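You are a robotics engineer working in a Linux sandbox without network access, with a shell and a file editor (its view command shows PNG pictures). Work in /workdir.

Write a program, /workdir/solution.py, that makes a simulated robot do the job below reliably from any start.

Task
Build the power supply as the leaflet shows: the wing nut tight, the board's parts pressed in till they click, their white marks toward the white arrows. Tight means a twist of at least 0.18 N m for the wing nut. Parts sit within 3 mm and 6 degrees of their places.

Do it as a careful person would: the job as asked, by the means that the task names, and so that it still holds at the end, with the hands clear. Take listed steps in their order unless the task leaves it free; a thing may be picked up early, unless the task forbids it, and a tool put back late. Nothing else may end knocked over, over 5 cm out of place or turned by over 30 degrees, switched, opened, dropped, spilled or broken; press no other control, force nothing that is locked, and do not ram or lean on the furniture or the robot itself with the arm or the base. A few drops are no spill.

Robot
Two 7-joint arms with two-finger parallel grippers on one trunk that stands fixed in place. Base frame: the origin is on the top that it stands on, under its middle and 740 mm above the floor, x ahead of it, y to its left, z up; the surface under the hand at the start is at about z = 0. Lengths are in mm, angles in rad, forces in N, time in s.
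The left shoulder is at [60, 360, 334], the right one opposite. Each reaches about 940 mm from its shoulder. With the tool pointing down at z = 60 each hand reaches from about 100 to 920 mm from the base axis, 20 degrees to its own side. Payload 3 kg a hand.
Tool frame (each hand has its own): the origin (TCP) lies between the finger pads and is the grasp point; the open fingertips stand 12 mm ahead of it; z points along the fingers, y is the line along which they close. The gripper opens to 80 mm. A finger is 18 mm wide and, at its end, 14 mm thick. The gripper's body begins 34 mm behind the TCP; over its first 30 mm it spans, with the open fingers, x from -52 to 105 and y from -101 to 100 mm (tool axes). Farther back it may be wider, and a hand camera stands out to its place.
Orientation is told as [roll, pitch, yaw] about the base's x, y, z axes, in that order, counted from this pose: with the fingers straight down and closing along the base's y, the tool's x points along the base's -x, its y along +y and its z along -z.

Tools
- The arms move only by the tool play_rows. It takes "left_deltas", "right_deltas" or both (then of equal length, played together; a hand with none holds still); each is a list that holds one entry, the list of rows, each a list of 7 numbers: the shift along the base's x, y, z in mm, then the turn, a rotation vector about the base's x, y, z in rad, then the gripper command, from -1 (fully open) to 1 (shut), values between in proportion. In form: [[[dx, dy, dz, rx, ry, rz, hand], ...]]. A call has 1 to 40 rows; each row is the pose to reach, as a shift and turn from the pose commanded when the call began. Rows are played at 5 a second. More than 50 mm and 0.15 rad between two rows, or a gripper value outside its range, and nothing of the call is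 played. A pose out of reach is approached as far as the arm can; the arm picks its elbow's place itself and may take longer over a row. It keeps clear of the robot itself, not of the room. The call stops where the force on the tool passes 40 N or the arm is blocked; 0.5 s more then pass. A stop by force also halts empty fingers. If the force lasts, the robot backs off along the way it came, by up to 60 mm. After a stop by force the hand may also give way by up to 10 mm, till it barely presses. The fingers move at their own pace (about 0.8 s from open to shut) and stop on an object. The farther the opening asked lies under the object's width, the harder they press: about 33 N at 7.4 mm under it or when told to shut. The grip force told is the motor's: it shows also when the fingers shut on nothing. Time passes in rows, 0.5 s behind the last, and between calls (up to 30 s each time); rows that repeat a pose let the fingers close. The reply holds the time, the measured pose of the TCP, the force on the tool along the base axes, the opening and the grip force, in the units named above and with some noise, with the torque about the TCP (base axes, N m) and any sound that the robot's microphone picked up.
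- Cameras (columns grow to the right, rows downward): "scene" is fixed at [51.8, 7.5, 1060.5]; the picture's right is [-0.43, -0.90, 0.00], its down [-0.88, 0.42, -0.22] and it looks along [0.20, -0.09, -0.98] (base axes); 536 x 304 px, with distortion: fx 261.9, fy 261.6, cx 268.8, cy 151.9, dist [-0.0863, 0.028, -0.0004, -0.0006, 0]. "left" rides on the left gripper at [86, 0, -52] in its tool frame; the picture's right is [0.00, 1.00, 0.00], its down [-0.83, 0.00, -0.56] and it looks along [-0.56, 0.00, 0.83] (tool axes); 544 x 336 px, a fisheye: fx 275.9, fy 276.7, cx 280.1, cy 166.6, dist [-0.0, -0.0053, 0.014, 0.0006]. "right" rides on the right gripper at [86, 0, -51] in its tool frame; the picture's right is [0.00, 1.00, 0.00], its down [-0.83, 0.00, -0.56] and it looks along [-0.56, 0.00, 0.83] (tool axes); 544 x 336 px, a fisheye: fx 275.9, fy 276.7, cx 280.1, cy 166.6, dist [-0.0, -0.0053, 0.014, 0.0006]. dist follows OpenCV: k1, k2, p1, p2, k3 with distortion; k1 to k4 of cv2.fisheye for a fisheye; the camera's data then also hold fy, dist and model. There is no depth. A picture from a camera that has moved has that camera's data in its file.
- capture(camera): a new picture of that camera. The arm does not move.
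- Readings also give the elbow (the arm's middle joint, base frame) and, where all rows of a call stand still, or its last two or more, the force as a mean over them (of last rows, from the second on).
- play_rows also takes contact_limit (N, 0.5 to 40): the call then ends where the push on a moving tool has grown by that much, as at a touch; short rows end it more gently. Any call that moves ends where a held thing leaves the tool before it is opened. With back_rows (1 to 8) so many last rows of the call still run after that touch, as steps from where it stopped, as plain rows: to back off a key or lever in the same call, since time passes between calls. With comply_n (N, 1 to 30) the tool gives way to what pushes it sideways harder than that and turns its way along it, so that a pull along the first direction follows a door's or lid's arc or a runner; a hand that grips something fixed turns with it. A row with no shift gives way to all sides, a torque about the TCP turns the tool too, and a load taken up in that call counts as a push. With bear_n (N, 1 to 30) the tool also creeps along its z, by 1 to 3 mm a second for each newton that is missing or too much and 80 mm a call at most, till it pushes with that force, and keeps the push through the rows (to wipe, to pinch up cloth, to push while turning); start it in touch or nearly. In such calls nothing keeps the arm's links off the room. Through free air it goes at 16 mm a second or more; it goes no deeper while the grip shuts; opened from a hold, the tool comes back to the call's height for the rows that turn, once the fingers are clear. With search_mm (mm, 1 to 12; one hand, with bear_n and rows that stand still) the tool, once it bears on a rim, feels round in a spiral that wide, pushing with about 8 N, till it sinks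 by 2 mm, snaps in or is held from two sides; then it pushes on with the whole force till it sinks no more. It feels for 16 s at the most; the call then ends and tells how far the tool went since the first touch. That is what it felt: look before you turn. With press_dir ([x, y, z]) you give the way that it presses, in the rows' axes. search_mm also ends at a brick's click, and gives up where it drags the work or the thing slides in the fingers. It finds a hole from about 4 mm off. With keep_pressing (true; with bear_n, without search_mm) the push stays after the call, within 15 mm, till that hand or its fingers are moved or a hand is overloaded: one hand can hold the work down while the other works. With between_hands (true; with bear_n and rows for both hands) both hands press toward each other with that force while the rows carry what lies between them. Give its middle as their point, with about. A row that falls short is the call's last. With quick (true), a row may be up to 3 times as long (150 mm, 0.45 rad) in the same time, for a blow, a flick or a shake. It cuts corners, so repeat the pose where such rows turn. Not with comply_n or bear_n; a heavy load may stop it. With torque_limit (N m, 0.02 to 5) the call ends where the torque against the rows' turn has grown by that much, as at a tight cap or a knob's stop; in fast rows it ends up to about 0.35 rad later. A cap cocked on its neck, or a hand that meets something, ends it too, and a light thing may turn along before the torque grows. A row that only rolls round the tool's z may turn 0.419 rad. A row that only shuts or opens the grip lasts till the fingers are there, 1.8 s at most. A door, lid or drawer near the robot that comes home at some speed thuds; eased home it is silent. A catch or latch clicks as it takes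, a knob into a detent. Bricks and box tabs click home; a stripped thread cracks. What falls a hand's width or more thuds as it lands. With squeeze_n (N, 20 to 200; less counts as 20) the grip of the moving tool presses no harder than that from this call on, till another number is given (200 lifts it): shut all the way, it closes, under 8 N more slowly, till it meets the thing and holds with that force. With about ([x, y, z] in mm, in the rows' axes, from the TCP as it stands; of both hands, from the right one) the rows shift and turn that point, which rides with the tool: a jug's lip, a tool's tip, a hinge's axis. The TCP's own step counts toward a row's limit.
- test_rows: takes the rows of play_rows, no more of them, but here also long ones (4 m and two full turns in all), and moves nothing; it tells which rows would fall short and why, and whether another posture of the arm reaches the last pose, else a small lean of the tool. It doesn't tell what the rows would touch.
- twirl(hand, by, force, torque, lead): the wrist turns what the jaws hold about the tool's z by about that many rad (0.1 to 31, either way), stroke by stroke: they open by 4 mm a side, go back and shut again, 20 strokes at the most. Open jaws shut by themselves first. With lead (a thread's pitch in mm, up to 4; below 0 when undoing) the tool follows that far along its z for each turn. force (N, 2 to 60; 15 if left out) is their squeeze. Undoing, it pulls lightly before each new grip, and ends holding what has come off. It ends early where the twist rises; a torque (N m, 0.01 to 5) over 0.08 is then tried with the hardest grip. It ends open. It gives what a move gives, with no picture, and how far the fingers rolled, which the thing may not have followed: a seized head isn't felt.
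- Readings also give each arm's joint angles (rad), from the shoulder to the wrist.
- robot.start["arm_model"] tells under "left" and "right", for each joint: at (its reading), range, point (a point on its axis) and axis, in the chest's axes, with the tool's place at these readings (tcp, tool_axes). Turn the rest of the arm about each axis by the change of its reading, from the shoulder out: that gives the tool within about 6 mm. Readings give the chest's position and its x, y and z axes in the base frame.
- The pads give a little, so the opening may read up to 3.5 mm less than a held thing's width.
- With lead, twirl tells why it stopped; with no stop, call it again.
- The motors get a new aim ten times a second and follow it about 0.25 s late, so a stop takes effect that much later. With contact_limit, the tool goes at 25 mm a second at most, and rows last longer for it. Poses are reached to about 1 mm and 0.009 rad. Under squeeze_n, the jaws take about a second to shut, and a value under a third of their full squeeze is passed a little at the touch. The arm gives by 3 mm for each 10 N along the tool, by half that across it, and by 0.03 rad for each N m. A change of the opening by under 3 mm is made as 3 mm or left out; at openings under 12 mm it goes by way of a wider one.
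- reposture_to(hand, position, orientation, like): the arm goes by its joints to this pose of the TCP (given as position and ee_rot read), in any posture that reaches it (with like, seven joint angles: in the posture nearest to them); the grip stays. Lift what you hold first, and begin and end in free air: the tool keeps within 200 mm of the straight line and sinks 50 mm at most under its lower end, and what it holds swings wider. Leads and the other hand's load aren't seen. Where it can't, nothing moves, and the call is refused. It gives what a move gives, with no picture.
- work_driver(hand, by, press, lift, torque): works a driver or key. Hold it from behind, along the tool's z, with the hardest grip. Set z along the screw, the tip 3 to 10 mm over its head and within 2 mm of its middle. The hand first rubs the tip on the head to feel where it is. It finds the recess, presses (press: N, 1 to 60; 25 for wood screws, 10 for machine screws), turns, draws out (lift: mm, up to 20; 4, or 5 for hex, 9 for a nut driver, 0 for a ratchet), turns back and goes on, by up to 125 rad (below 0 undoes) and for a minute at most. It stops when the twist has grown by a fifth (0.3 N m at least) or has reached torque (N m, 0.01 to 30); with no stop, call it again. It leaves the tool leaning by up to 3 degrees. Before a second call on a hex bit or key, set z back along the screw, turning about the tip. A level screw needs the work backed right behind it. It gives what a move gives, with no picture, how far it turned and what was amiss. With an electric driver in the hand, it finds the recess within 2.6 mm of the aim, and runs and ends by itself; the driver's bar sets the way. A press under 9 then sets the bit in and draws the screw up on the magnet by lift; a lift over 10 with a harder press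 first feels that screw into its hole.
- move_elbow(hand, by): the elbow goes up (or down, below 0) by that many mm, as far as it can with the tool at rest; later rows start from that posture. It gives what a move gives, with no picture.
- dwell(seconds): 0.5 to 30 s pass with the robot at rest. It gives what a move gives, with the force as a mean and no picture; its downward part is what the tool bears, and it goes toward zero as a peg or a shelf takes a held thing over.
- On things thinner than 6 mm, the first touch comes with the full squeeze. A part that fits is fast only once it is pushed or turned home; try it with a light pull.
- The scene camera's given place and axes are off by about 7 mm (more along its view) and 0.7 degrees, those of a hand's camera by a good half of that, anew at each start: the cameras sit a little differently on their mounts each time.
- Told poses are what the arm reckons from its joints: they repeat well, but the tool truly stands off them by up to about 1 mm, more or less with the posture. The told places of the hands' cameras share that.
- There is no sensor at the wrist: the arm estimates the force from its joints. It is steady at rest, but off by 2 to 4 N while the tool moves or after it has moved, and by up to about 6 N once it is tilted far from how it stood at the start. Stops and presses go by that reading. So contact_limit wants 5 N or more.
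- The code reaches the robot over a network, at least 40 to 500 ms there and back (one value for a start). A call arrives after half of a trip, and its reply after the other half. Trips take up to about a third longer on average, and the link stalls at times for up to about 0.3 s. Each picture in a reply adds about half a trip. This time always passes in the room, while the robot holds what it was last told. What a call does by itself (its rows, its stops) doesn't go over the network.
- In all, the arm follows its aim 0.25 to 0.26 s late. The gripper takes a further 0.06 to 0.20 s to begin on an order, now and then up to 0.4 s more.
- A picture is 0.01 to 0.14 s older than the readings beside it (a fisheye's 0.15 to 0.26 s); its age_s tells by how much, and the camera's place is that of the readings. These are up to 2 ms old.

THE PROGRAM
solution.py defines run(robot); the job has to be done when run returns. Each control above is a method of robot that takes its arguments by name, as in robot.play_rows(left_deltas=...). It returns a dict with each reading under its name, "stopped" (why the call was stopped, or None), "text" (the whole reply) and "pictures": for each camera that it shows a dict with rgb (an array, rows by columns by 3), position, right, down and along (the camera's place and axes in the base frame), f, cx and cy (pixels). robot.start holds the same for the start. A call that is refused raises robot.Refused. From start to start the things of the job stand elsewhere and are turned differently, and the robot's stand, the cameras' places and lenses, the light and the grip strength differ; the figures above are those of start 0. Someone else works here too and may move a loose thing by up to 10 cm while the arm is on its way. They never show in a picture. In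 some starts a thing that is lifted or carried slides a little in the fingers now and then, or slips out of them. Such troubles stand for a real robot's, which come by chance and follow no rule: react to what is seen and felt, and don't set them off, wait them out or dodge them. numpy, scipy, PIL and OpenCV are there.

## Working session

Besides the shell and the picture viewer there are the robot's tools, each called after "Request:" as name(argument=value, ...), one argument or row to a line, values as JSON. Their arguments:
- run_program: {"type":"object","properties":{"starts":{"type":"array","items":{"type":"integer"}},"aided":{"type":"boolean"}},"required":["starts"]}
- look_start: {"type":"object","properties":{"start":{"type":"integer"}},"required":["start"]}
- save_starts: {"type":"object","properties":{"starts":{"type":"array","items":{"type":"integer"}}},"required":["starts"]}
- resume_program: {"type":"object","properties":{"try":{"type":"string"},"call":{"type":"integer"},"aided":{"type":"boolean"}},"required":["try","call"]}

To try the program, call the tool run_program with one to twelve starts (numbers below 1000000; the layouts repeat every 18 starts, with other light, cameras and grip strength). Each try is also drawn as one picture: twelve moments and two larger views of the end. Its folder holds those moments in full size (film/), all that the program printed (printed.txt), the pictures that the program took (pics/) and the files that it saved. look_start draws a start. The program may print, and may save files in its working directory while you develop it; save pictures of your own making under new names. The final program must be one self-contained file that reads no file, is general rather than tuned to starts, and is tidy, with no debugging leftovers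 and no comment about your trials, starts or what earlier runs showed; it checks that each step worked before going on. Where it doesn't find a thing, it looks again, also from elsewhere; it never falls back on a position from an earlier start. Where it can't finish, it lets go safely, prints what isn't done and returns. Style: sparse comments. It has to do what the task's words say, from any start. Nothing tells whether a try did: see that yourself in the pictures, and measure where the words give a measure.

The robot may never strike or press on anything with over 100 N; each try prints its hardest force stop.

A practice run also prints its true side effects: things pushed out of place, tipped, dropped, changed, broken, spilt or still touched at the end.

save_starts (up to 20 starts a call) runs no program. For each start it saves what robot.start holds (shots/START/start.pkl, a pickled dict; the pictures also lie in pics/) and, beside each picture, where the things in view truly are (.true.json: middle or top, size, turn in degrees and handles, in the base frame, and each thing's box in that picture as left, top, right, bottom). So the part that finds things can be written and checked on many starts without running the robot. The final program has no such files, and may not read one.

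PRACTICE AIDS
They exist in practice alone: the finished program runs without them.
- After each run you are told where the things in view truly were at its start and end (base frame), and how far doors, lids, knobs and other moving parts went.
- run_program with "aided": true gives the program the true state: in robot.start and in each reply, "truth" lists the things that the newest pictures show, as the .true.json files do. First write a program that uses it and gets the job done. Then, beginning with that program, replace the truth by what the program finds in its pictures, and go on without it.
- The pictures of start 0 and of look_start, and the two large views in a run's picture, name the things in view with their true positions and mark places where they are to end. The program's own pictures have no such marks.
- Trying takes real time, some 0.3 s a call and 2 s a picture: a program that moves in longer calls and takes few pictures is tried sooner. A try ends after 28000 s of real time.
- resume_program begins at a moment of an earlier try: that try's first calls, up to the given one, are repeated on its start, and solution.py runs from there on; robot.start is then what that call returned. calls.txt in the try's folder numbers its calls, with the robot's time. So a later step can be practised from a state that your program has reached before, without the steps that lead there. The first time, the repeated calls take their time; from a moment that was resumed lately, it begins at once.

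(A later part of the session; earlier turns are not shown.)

View /workdir/tmp/a.png

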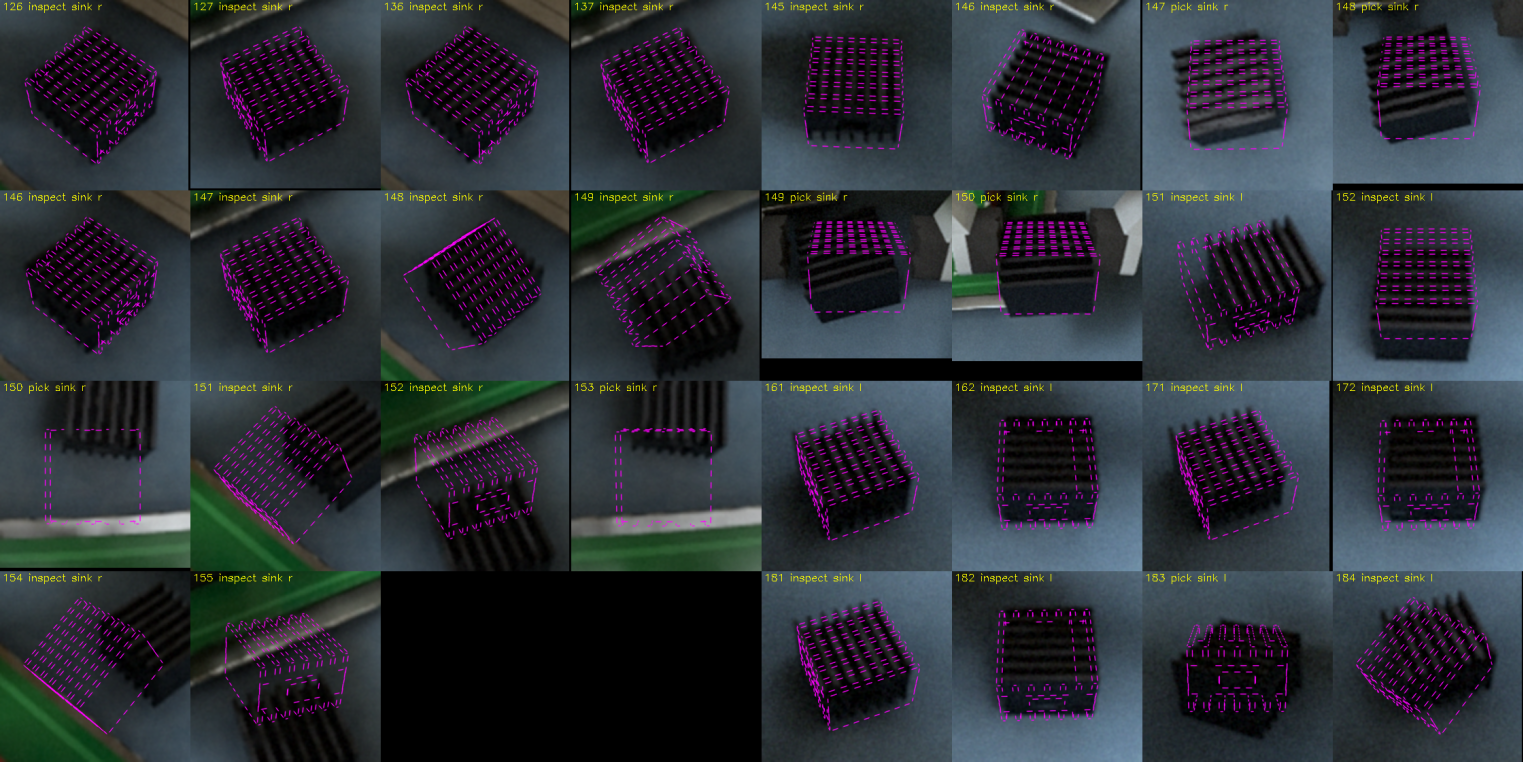

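```bash
cd /workdir && wc -l src/*.py && cat src/10_base.py src/20_shape.py src/25_models.py src/27_parts.py
```

```text
    82 src/10_base.py
    22 src/15_debug.py
   113 src/20_shape.py
    71 src/25_models.py
   141 src/27_parts.py
   156 src/30_view.py
    80 src/32_search.py
    42 src/34_calib.py
   113 src/36_locate.py
   161 src/38_survey.py
   104 src/45_grasp.py
   125 src/50_arm.py
   247 src/55_motion.py
   172 src/60_bench.py
   219 src/70_looking.py
   241 src/75_handling.py
   187 src/80_fitting.py
  2276 total
"""Builds the power supply with two arms, guided by the hand cameras. Lengths are in mm."""
from dataclasses import dataclass, field
from functools import cache, cached_property

import cv2
import numpy as np
from scipy import ndimage
from scipy.optimize import least_squares, linear_sum_assignment
from scipy.spatial.transform import Rotation

HANDS = ("left", "right")
UP = np.array([0.0, 0.0, 1.0])


class Failure(Exception):
    """The job cannot be finished."""


class Trouble(Exception):
    """A step did not work."""


class Lost(Trouble):
    """A part is not where it was thought to be."""


class Refusal(Trouble):
    """The robot did not take a call."""


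# ---------------------------------------------------------------- poses (4 x 4 matrices)

def pose(position=(0, 0, 0), axes=np.eye(3)):
    result = np.eye(4)
    result[:3, :3], result[:3, 3] = axes, position
    return result


def shift(x=0.0, y=0.0, z=0.0):
    return pose((x, y, z))


def turn(axes, degrees):
    return pose(axes=Rotation.from_euler(axes, degrees, degrees=True).as_matrix())


def twist(six):
    return pose(six[:3], Rotation.from_rotvec(six[3:6]).as_matrix())


def inverse(frame):
    return pose(-frame[:3, :3].T @ frame[:3, 3], frame[:3, :3].T)


def carry(frame, points):
    return np.asarray(points) @ frame[:3, :3].T + frame[:3, 3]


def unit(vectors):
    return vectors / (np.linalg.norm(vectors, axis=-1, keepdims=True) + 1e-12)


def grid(*axes):
    return np.stack(np.meshgrid(*axes), -1).reshape(-1, len(axes))


def gap(first, second):
    """Distance in mm and angle in degrees between two poses."""
    step = inverse(first) @ second
    return np.linalg.norm(step[:3, 3]), np.degrees(Rotation.from_matrix(step[:3, :3]).magnitude())


def heading(vector):
    return np.degrees(np.arctan2(vector[1], vector[0]))


def lean(frame):
    return np.degrees(np.arccos(np.clip(frame[2, 2], -1, 1)))


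DOWN = turn("y", 180)


# ---------------------------------------------------------------- shapes

# Colour under the bench's usual light, spread of its hue, spread of its brightness (both as logarithms).
PAINTS = {
    "mat": ((90, 115, 135), 0.07, 0.40), "pcb": ((28, 112, 45), 0.35, 0.40), "trace": ((55, 160, 85), 0.35, 0.40),
    "white": ((185, 180, 168), 0.08, 0.35), "black": ((40, 38, 38), 0.10, 0.55), "hole": ((12, 12, 12), 0.15, 0.60),
    "steel": ((135, 128, 120), 0.08, 0.60), "brass": ((135, 100, 35), 0.22, 0.55), "green": ((52, 125, 55), 0.20, 0.50),
    "orange": ((205, 115, 40), 0.20, 0.40), "blue": ((28, 50, 115), 0.20, 0.45), "red": ((100, 26, 26), 0.25, 0.45),
    "copper": ((125, 55, 20), 0.25, 0.55), "yellow": ((115, 92, 28), 0.20, 0.45), "grey": ((115, 110, 105), 0.06, 0.40),
    "paper": ((150, 145, 125), 0.20, 0.50), "other": ((110, 110, 110), 0.60, 0.90),
}
METALS = ("steel", "brass", "copper")
PAINT = {name: index for index, name in enumerate(PAINTS)}
COLOURS, HUE_SPREAD, SHADE_SPREAD = (np.array(column, float) for column in zip(*PAINTS.values()))
SHADE_UNKNOWN = np.isin(np.arange(len(PAINTS)), [PAINT["steel"], PAINT["other"]])


def circle(x, y, radius, corners=24):
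    angles = (np.arange(corners) + 0.5) * 2 * np.pi / corners
    radius = radius * (1 + (np.pi / corners) ** 2 / 3)
    return np.c_[x + radius * np.cos(angles), y + radius * np.sin(angles)]


def rectangle(x, y, dx, dy):
    return np.array([[-1, -1], [1, -1], [1, 1], [-1, 1]]) * (dx / 2, dy / 2) + (x, y)


class Shape:
    """Painted convex prisms. Their edges are kept as short pieces, with the faces that meet there."""

    def __init__(self, piece=4.0):
        self.piece = piece
        self.planes, self.starts, self.paints = np.zeros((0, 4)), [], []
        self.ends, self.faces, self.smooth = np.zeros((0, 2, 3)), np.zeros((0, 2, 3)), np.zeros(0, bool)
        self.corners, self.balls = np.zeros((0, 3)), np.zeros((0, 4))

    def prism(self, outline, low, high, paint, frame=np.eye(4), taper=1.0):
        outline = np.asarray(outline, float)
        after = np.roll(outline, -1, 0)
        if np.sum(outline[:, 0] * after[:, 1] - outline[:, 1] * after[:, 0]) < 0:
            return self.prism(outline[::-1], low, high, paint, frame, taper)
        count, axis = len(outline), frame[:3, 2]
        tapered = outline.mean(0) + taper * (outline - outline.mean(0))
        bottom, top = (carry(frame, np.c_[rim, np.full(count, z)]) for rim, z in ((outline, low), (tapered, high)))
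        sides = unit(np.cross(np.roll(top, -1, 0) - top, top - bottom))
        normals, corners = np.vstack([sides, axis, -axis]), np.vstack([bottom, top])
        reach = np.sum(normals * np.vstack([top, top[0], bottom[0]]), 1)
        self.starts.append(len(self.planes))
        self.paints.append(PAINT[paint])
        self.planes = np.vstack([self.planes, np.c_[normals, reach]])
        self.corners = np.vstack([self.corners, corners])
        middle = corners.mean(0)
        self.balls = np.vstack([self.balls, np.r_[middle, np.linalg.norm(corners - middle, axis=1).max()]])
        edges = [(top[i - 1], top[i], sides[i - 1], axis, False) for i in range(count)]
        if high - low > 0.5:
            edges += [(bottom[i - 1], bottom[i], sides[i - 1], -axis, False) for i in range(count)]
            edges += [(bottom[i], top[i], sides[i - 1], sides[i], count > 10) for i in range(count)]
        ends, faces, smooth = [], [], []
        for first, last, face, other_face, rounded in edges:
            stops = np.linspace(first, last, 2 + max(int(np.linalg.norm(last - first) / self.piece - 0.37), 0))
            ends += list(zip(stops[:-1], stops[1:]))
            faces += [(face, other_face)] * (len(stops) - 1)
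            smooth += [rounded] * (len(stops) - 1)
        self.ends, self.faces = np.vstack([self.ends, ends]), np.vstack([self.faces, faces])
        self.smooth = np.r_[self.smooth, smooth]
        return self

    def box(self, x, y, dx, dy, low, high, paint="other", frame=np.eye(4)):
        return self.prism(rectangle(x, y, dx, dy), low, high, paint, frame)

    def rod(self, x, y, diameter, low, high, paint="other", frame=np.eye(4), taper=1.0):
        return self.prism(circle(x, y, diameter / 2, 24 if diameter > 9 else 12), low, high, paint, frame, taper)

    def mark(self, outline, level, paint, frame=np.eye(4)):
        return self.prism(outline, level - 0.05, level + 0.05, paint, frame)

    def distance(self, place, points):
        """How far the points are from the shape at that place, at least."""
        heights = carry(inverse(place), points) @ self.planes[:, :3].T - self.planes[:, 3]
        return np.maximum.reduceat(heights, self.starts, -1).min(-1)

    def cast(self, place, rays):
        """Depth, paint and normal where unit rays from the origin meet the shape at that place."""
        normals = (self.planes[:, :3] @ place[:3, :3].T).astype(np.float32)
        reach = (self.planes[:, 3] + normals @ place[:3, 3]).astype(np.float32)
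        rays, centres = rays.astype(np.float32), carry(place, self.balls[:, :3])
        passing = (centres @ rays.T) ** 2 > (np.sum(centres ** 2, 1) - self.balls[:, 3] ** 2)[:, None]
        depth, paint, face = np.full(len(rays), np.inf), np.zeros(len(rays), int), np.zeros(len(rays), int)
        for first, last, colour, near in zip(self.starts, self.starts[1:] + [None], self.paints, passing):
            index = np.flatnonzero(near)
            if not len(index):
                continue
            slope = normals[first:last] @ rays[index].T + np.float32(1e-12)
            crossing = reach[first:last, None] / slope
            entering = np.where(slope < 0, crossing, -np.inf)
            entry = entering.max(0)
            hit = (entry > 0) & (entry < np.where(slope > 0, crossing, np.inf).min(0)) & (entry < depth[index])
            index = index[hit]
            depth[index], paint[index], face[index] = entry[hit], colour, first + entering[:, hit].argmax(0)
        return depth, paint, normals[face]


def cast(things, rays, background="other"):
    depth, paint = np.full(len(rays), np.inf), np.full(len(rays), PAINT[background])
    normal, owner = np.zeros((len(rays), 3)), np.full(len(rays), -1)
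    for index, (shape, place) in enumerate(things):
        hit, hit_paint, hit_normal = shape.cast(place, rays)
        nearer = hit < depth
        depth[nearer], paint[nearer], normal[nearer] = hit[nearer], hit_paint[nearer], hit_normal[nearer]
        owner[nearer] = index
    return depth, paint, normal, owner


# ---------------------------------------------------------------- the hand, the board and its parts

SIDE = turn("z", 90) @ turn("x", 90)            # outlines in (y, z), drawn out along x
FRONT = turn("x", 90)                           # outlines in (x, z), drawn out along -y

FINGER = (Shape(5).box(0, 7, 18, 14, -6, 12).box(0, 21, 21, 12, -36, -24)
          .prism([(5, -6), (14, -5), (27, -24), (15, -24)], -10, 10, "other", SIDE))
PAD_SEEN = Shape(1e3).box(0, 7, 18, 14, -6, 10.5).box(0, 21, 21, 12, -36, -24).prism(
    [(5, -6), (14, -5), (27, -24), (15, -24)], -10, 10, "other", SIDE)
PALM_SEEN = Shape(1e3).box(0, 0, 44, 204, -100, -34)
PALM = (Shape(9).prism([(-17, -102), (17, -102), (22, -50), (22, 50), (17, 102), (-17, 102), (-22, 50), (-22, -50)], -48, -34, "other")
        .prism([(-19, -103), (19, -103), (31, -30), (31, 30), (19, 103), (-19, 103), (-31, 30), (-31, -30)], -104, -48, "other")
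        .box(-38, 0, 28, 32, -79, -42).box(50, 0, 70, 24, -82, -58).rod(0, 0, 110, -200, -104)
        .box(0, 0, 25, 25, -12.5, 12.5, "other", shift(88, 0, -51) @ turn("y", -34)))


def hand_shapes(opening, tool=np.eye(4), finger=FINGER):
    half = shift(y=opening / 2)
    return [(finger, tool @ half), (finger, tool @ turn("z", 180) @ half), (PALM, tool)]


# The board's frame lies on the bench under the chassis' middle; the white arrows are on the sockets' -x side.
PCB_TOP = 15.9
SOCKETS = {"stud": (0, 112), "C1": (36, 33.8), "C2": (36, -18.25), "card": (36, -70.3), "sink": (36, -124.3),
           "fuse": (-36.1, 33.8), "relay": (-36.1, -18.25), "knob": (-36.1, -70.3), "plug": (-36.1, -124.3)}


def board_shape():
    at = {name: shift(*spot) for name, spot in SOCKETS.items()}
    board = Shape(6).box(0, 0, 150, 320, 0, 7.35, "steel").box(0, -47.15, 135.7, 213.9, 14.3, PCB_TOP, "pcb")
    board.mark(rectangle(-57.3, 112.45, 20.5, 56.7), 7.35, "white").rod(0, 112, 5, 7, 58.8, "steel")
    for name, away in (("C1", 20.85), ("C2", 20.85), ("card", 11.8), ("relay", 20.85), ("knob", 18.85), ("plug", 13.85)):
        board.mark([(3.6 - away, 0), (-3.6 - away, 4.8), (-3.6 - away, -4.8)], PCB_TOP, "white", at[name])
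    for name in ("C1", "C2"):
        board.rod(0, 0, 32.4, PCB_TOP, 26.3, "white", at[name]).mark(circle(0, 0, 12.5), 26.3, "other", at[name])
    board.box(0, 0, 10.7, 45.6, PCB_TOP, 27.7, "black", at["card"]).mark(rectangle(0, 0, 2, 36.4), 27.7, "hole", at["card"])
    board.box(-0.6, 0, 3, 9.8, PCB_TOP, 35.7, "black", at["sink"]).box(1.55, 0, 1.3, 9.8, PCB_TOP, 35.7, "steel", at["sink"])
    board.box(0, 0, 31.8, 31.8, PCB_TOP, 27.7, "black", at["relay"])
    for slot in ((8.5, 0, 1.9, 6.9), (-8.1, 0, 6.9, 1.9), (0, 8.5, 6.9, 1.9), (0, -8.5, 6.9, 1.9)):
        board.mark(rectangle(*slot), 27.7, "hole", at["relay"])
    board.rod(0, 0, 19.4, PCB_TOP, 25.1, "steel", at["knob"]).rod(0, 0, 5.4, 25.1, 38.8, "steel", at["knob"])
    board.box(0, 0, 14.9, 27.9, PCB_TOP, 26.8, "green", at["plug"]).mark(rectangle(0, 0, 8.2, 20.8), 26.8, "other", at["plug"])
    for end in (-1, 1):
        board.box(0, end * 16.4, 16.5, 12, PCB_TOP, 24.45, "black", at["fuse"])
        for wall in ((7, end * 16.4, 2.5, 12), (-7, end * 16.4, 2.5, 12), (0, end * 21.1, 16.5, 2.5)):
            board.box(*wall, 24.45, 31.9, "brass", at["fuse"])
    for x, start in ((5.8, -118), (1.75, -62), (-2.3, -8), (61.8, -145)):
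        board.mark(rectangle(x, (start + 55) / 2, 2.4, 55 - start), PCB_TOP, "trace")
    return board.mark(rectangle(22, -146.6, 80, 2.4), PCB_TOP, "trace")


BOARD = board_shape()
BOARD_BULK = Shape(8).box(0, 0, 150, 320, 0, 7.5).box(0, -47.15, 135.7, 213.9, 7.5, PCB_TOP).box(0, 112, 6, 6, 7, 59)
for socket, size in (("C1", (30, 30, 0, 26.3)), ("C2", (30, 30, 0, 26.3)), ("card", (11, 46, 0, 27.7)),
                     ("sink", (5, 10, 0, 35.7)), ("relay", (32, 32, 0, 27.7)), ("knob", (19, 19, 0, 25.1)),
                     ("knob", (6, 6, 0, 38.8)), ("plug", (15, 28, 0, 26.8))):
    BOARD_BULK.box(*SOCKETS[socket], *size)
for end in (-16.5, 16.5):
    BOARD_BULK.box(0, end, 16.5, 12, 0, 32, "other", shift(*SOCKETS["fuse"]))

HOLDER = (Shape(8).box(0, 0, 52, 230, 0, 7.4, "steel").box(0, 28, 35.6, 46.5, 7.4, 21.7, "black")
          .box(0, 90, 35.7, 35.7, 7.4, 21.7, "black").mark(rectangle(0, 90, 24.4, 24.4), 21.7, "other")
          .box(0, -32, 35.6, 33.8, 7.4, 21.7, "black").mark(rectangle(0, -32, 10, 22), 21.7, "other")
          .box(0, -73.7, 21.4, 6.3, 7.4, 15.4, "black").box(0, -102.8, 21.4, 6.3, 7.4, 15.4, "black"))
HOLDER_BULK = Shape(8).box(0, 0, 52, 230, 0, 7.5).box(0, 29.5, 36, 157, 0, 22).box(0, -88, 22, 36, 0, 22)
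CARD_SLOT = shift(-1.8, 28, 35.3)

# The leaflet's frame lies on the bench under the middle of its front edge.
LEAFLET_BULK = Shape(15).prism([(-2, 0), (198, 0), (143, 268), (133, 268)], -212, 212, "other", FRONT)
LEAFLET_SHADE = Shape(1e3).prism([(-6, 0), (260, 0), (143, 280), (120, 280)], -232, 232, "other", FRONT)


# Each part's frame lies in its middle, with z up as it is fitted and its white mark toward -x.

def with_bore(shape, diameter, low, high, paint="hole"):
    return shape.mark(circle(0, 0, diameter / 2, 12), low, paint).mark(circle(0, 0, diameter / 2, 12), high, paint)


def seat_shape():
    return with_bore(Shape().rod(0, 0, 57.9, -8, -4.4, "black").rod(0, 0, 20.6, -4.4, 7.8, "black"), 6.5, -8, 7.8)


def toroid_shape():
    shape = Shape().rod(0, 0, 58.8, -6.2, 6.2, "yellow")
    for half in (np.eye(4), turn("x", 180)):
        shape.rod(0, 0, 58.4, 6.2, 10.8, "copper", half, 0.97).rod(0, 0, 56.6, 10.8, 13.8, "copper", half, 0.875)
        shape.mark(circle(0, 0, 12.3), 13.8, "other", half)
    return shape


def disc_shape():
    return with_bore(Shape().rod(0, 0, 49.8, -1, 7.5, "grey").rod(0, 0, 19.7, -7.5, -1, "grey"), 6.4, -7.5, 7.5)


def nut_shape():
    shape = with_bore(Shape(3).rod(0, 0, 13.6, -8.4, 0.6, "brass"), 6.7, -8.4, 0.6, "other")
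    wing = np.array([(5.8, -8.1), (11, -6.2), (17, 0.5), (16.8, 6.9), (12.2, 8.5), (5.8, 0.9)])
    return shape.prism(wing, -1.45, 1.45, "brass", SIDE).prism(wing * (-1, 1), -1.45, 1.45, "brass", SIDE)


def capacitor_shape():
    shape = Shape().rod(0, 0, 24.4, -23.2, 18.2, "blue").prism([(-11.4, 5), (-12.5, 0), (-11.4, -5)], -22, 16.2, "white")
    shape.mark(circle(0, 0, 11.4), 18.2, "black").mark(rectangle(-8.9, 0, 5.1, 9.1), 18.4, "white")
    return shape.box(0, 5.15, 4, 0.5, 18.2, 23.4, "steel").box(0, -5.15, 4, 0.5, 18.2, 23.4, "steel")


def card_shape():
    shape = Shape().box(0, 0, 1.7, 43.8, -13.4, 21, "red").box(0, 0, 1.7, 35.7, -20.6, -13.4, "brass")
    shape.mark(rectangle(0, 16.5, 14, 8), -0.95, "white", SIDE)
    return shape.box(-3, -12.6, 4.4, 8.5, -8.5, 0.5, "blue").box(-2.1, 7.5, 2.6, 18.7, -6.5, 0.5, "black")


def sink_shape():
    shape = Shape().box(0, 0, 9.1, 29.8, -15, 15, "black")
    for y in np.linspace(-14.2, 14.2, 7):
        shape.box(0, y, 20.8, 1.6, -15, 15, "black")
    return shape.mark(rectangle(0, 0, 5.1, 10.8), -15, "hole").mark(rectangle(0, 0, 5.1, 10.8), 15, "hole")


def fuse_shape():
    shape = Shape().rod(0, 0, 9.7, -9.6, 9.6, "white", FRONT)
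    return shape.rod(0, 0, 10.2, 9.6, 19.1, "steel", FRONT).rod(0, 0, 10.2, -19.1, -9.6, "steel", FRONT)


def relay_shape():
    shape = Shape().box(0, 0, 27.5, 27.5, -7.8, 17.9, "orange")
    shape.mark(rectangle(0, 13.5, 14.2, 8), -13.9, "white", SIDE).mark(rectangle(-10.6, 0, 6.3, 14.2), 18, "white")
    for blade in ((8.6, 0, 1, 6.1), (-8.1, 0, 6.1, 1), (0, 8.6, 6.1, 1), (0, -8.6, 6.1, 1)):
        shape.box(*blade, -17.9, -7.8, "brass")
    return shape


def knob_shape():
    shape = Shape().rod(0, 0, 23.7, -9.6, 8, "black").rod(0, 0, 23.7, 8, 9.7, "black", taper=0.9)
    shape.mark(circle(0, 0, 3.4, 12), -9.6, "hole")
    return shape.box(-6.65, 0, 11.6, 3, 9.4, 9.95, "white").box(-11.8, 0, 1.2, 3, -6.1, 9.7, "white")


def plug_shape():
    shape = Shape().box(0, 0, 14.6, 23.5, -3.3, 12.9, "green").box(-5.9, 0, 3.3, 10, 10.9, 13.2, "white")
    shape.prism([(3.9, -10.3), (3.9, 10.3), (-1.3, 10.3), (-3.9, 7.7), (-3.9, -7.7), (-1.3, -10.3)], -12.9, -3.3, "green")
    for y in (-7.6, 0, 7.6):
        shape.mark(rectangle(y, 4.3, 4.2, 5.8), 7.4, "black", SIDE).mark(circle(1.3, y, 2.5, 12), 13, "steel")
    return shape


@dataclass(eq=False)
class Pinch:
    """Opposite faces to close on. `yaws` turn the closing line about the z of `frame`; a cylinder has none."""
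    yaws: tuple
    width: float
    breadth: float
    low: float
    high: float
    frame: np.ndarray = field(default_factory=pose)


def by_ends(length, breadth, height, middle=0.0):
    return Pinch(ACROSS_Y, length, breadth, -height, height, shift(z=middle) @ ON_EDGE)


@dataclass(eq=False)
class Kind:
    shape: Shape
    bulk: Shape
    rests: list             # ways to lie on the bench, the usual one first
    pinches: list
    seated: float           # height of its middle when it is home
    travel: float           # from its first touch to home
    spins: tuple = (0,)     # turns about z that change only its marks
    ends: tuple = (np.eye(4),)      # the same, end for end
    alike: tuple = (np.eye(4),)     # turns that change nothing that shows
    round: bool = False


ALL_ROUND, FINE, SQUARE = (), tuple(range(0, 360, 10)), (0, 90, 180, 270)
ACROSS_X, ACROSS_Y = (90, 270), (0, 180)
UPRIGHT, INVERTED, ON_BACK, ON_FACE, ON_EDGE = np.eye(4), turn("x", 180), turn("y", -90), turn("y", 90), turn("x", 90)
HALF_TURNS = (np.eye(4), turn("z", 180))
KINDS = {
    "seat": Kind(seat_shape(), Shape().rod(0, 0, 57.5, -8, -4.4).rod(0, 0, 20.4, -4.4, 7.8), [UPRIGHT, INVERTED @ turn("y", 28)],
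                 [Pinch(ALL_ROUND, 20.4, 0, -4, 7.8), Pinch(ALL_ROUND, 57.5, 0, -8, -4.4)], 15.5, 51.5, round=True),
    "toroid": Kind(toroid_shape(), Shape().rod(0, 0, 58, -14, 14), [UPRIGHT, ON_FACE],
                   [Pinch(ALL_ROUND, 58, 0, -7, 7)], 25.6, 47.4, alike=(UPRIGHT, INVERTED), round=True),
    "disc": Kind(disc_shape(), Shape().rod(0, 0, 50, -1.5, 7.5).rod(0, 0, 19.7, -7.5, -1.5), [UPRIGHT, INVERTED],
                 [Pinch(ALL_ROUND, 50, 0, -1.5, 7.5)], 41.5, 25, round=True),
    "nut": Kind(nut_shape(), nut_shape(), [ON_FACE, UPRIGHT, INVERTED],
                [Pinch(ACROSS_X, 12.8, 0, -8.4, 0.6), Pinch(ACROSS_Y, 34.2, 0, 0.5, 7), by_ends(13, 4, 5, -1.9)],
                57.4, 10, alike=HALF_TURNS, round=True),
    "capacitor": Kind(capacitor_shape(), Shape().rod(0, 0, 24, -23.2, 18.4).box(0, 0, 4, 11, 18.4, 23.5), [ON_FACE, UPRIGHT],
                      [Pinch(ALL_ROUND, 24, 0, -23, 18), by_ends(46.6, 3, 5)], 40, 9.6, spins=FINE,
                      ends=(UPRIGHT, shift(z=-4.8) @ INVERTED)),
    "card": Kind(card_shape(), Shape().box(0, 0, 1.7, 44, -21, 21).box(-3, 0, 4.5, 34, -9, 7), [UPRIGHT, ON_FACE, ON_BACK],
                 [Pinch(ACROSS_X, 1.7, 20, 8, 21), Pinch(ACROSS_Y, 44, 0.8, -13, 21)], 41.1, 7.2, spins=(0, 180)),
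    "sink": Kind(sink_shape(), Shape().box(0, 0, 21, 30, -15, 15), [ON_FACE, UPRIGHT, ON_EDGE],
                 [Pinch(ACROSS_X, 21, 15, -15, 15), Pinch(ACROSS_Y, 30, 10, -15, 15), by_ends(30, 10, 14)], 31, 19.7,
                 alike=HALF_TURNS + (INVERTED, turn("y", 180))),
    "fuse": Kind(fuse_shape(), Shape().rod(0, 0, 10, -19, 19, "other", FRONT), [UPRIGHT],
                 [Pinch(ACROSS_X, 10, 9.5, 0, 0), Pinch(ACROSS_Y, 38.2, 3, -3, 3)], 29.6, 6, alike=HALF_TURNS),
    "relay": Kind(relay_shape(), Shape().box(0, 0, 27.5, 27.5, -8, 18).box(0, 0, 22, 18, -18, -8), [ON_FACE, UPRIGHT, INVERTED],
                  [Pinch(SQUARE, 27.5, 13, -7.8, 17.9), by_ends(35.8, 8, 8)], 35.5, 10.1, spins=SQUARE),
    "knob": Kind(knob_shape(), Shape().rod(0, 0, 23.5, -9.6, 9.8), [UPRIGHT, ON_FACE, INVERTED],
                 [Pinch(ALL_ROUND, 23.5, 0, -9.6, 9.3), by_ends(19.2, 8, 8)], 35.3, 13.2, spins=FINE,
                 ends=(UPRIGHT, INVERTED)),
    "plug": Kind(plug_shape(), Shape().box(0, 0, 14.6, 23.5, -3.3, 13.2).box(0, 0, 7.8, 20.6, -13, -3.3),
                 [ON_FACE, ON_EDGE, INVERTED],
                 [Pinch(ACROSS_X, 14.6, 11, -3.3, 12.9), Pinch(ACROSS_Y, 23.5, 7, -3.3, 12.9),
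                  Pinch(ACROSS_Y, 20.6, 2.5, -12.9, -3.3), by_ends(26, 3.5, 10)], 31, 8.7, spins=(0, 180)),
}
STEPS = [("seat", "stud"), ("toroid", "stud"), ("disc", "stud"), ("nut", "stud"), ("capacitor", "C1"), ("capacitor", "C2"),
         ("card", "card"), ("sink", "sink"), ("fuse", "fuse"), ("relay", "relay"), ("knob", "knob"), ("plug", "plug")]
```

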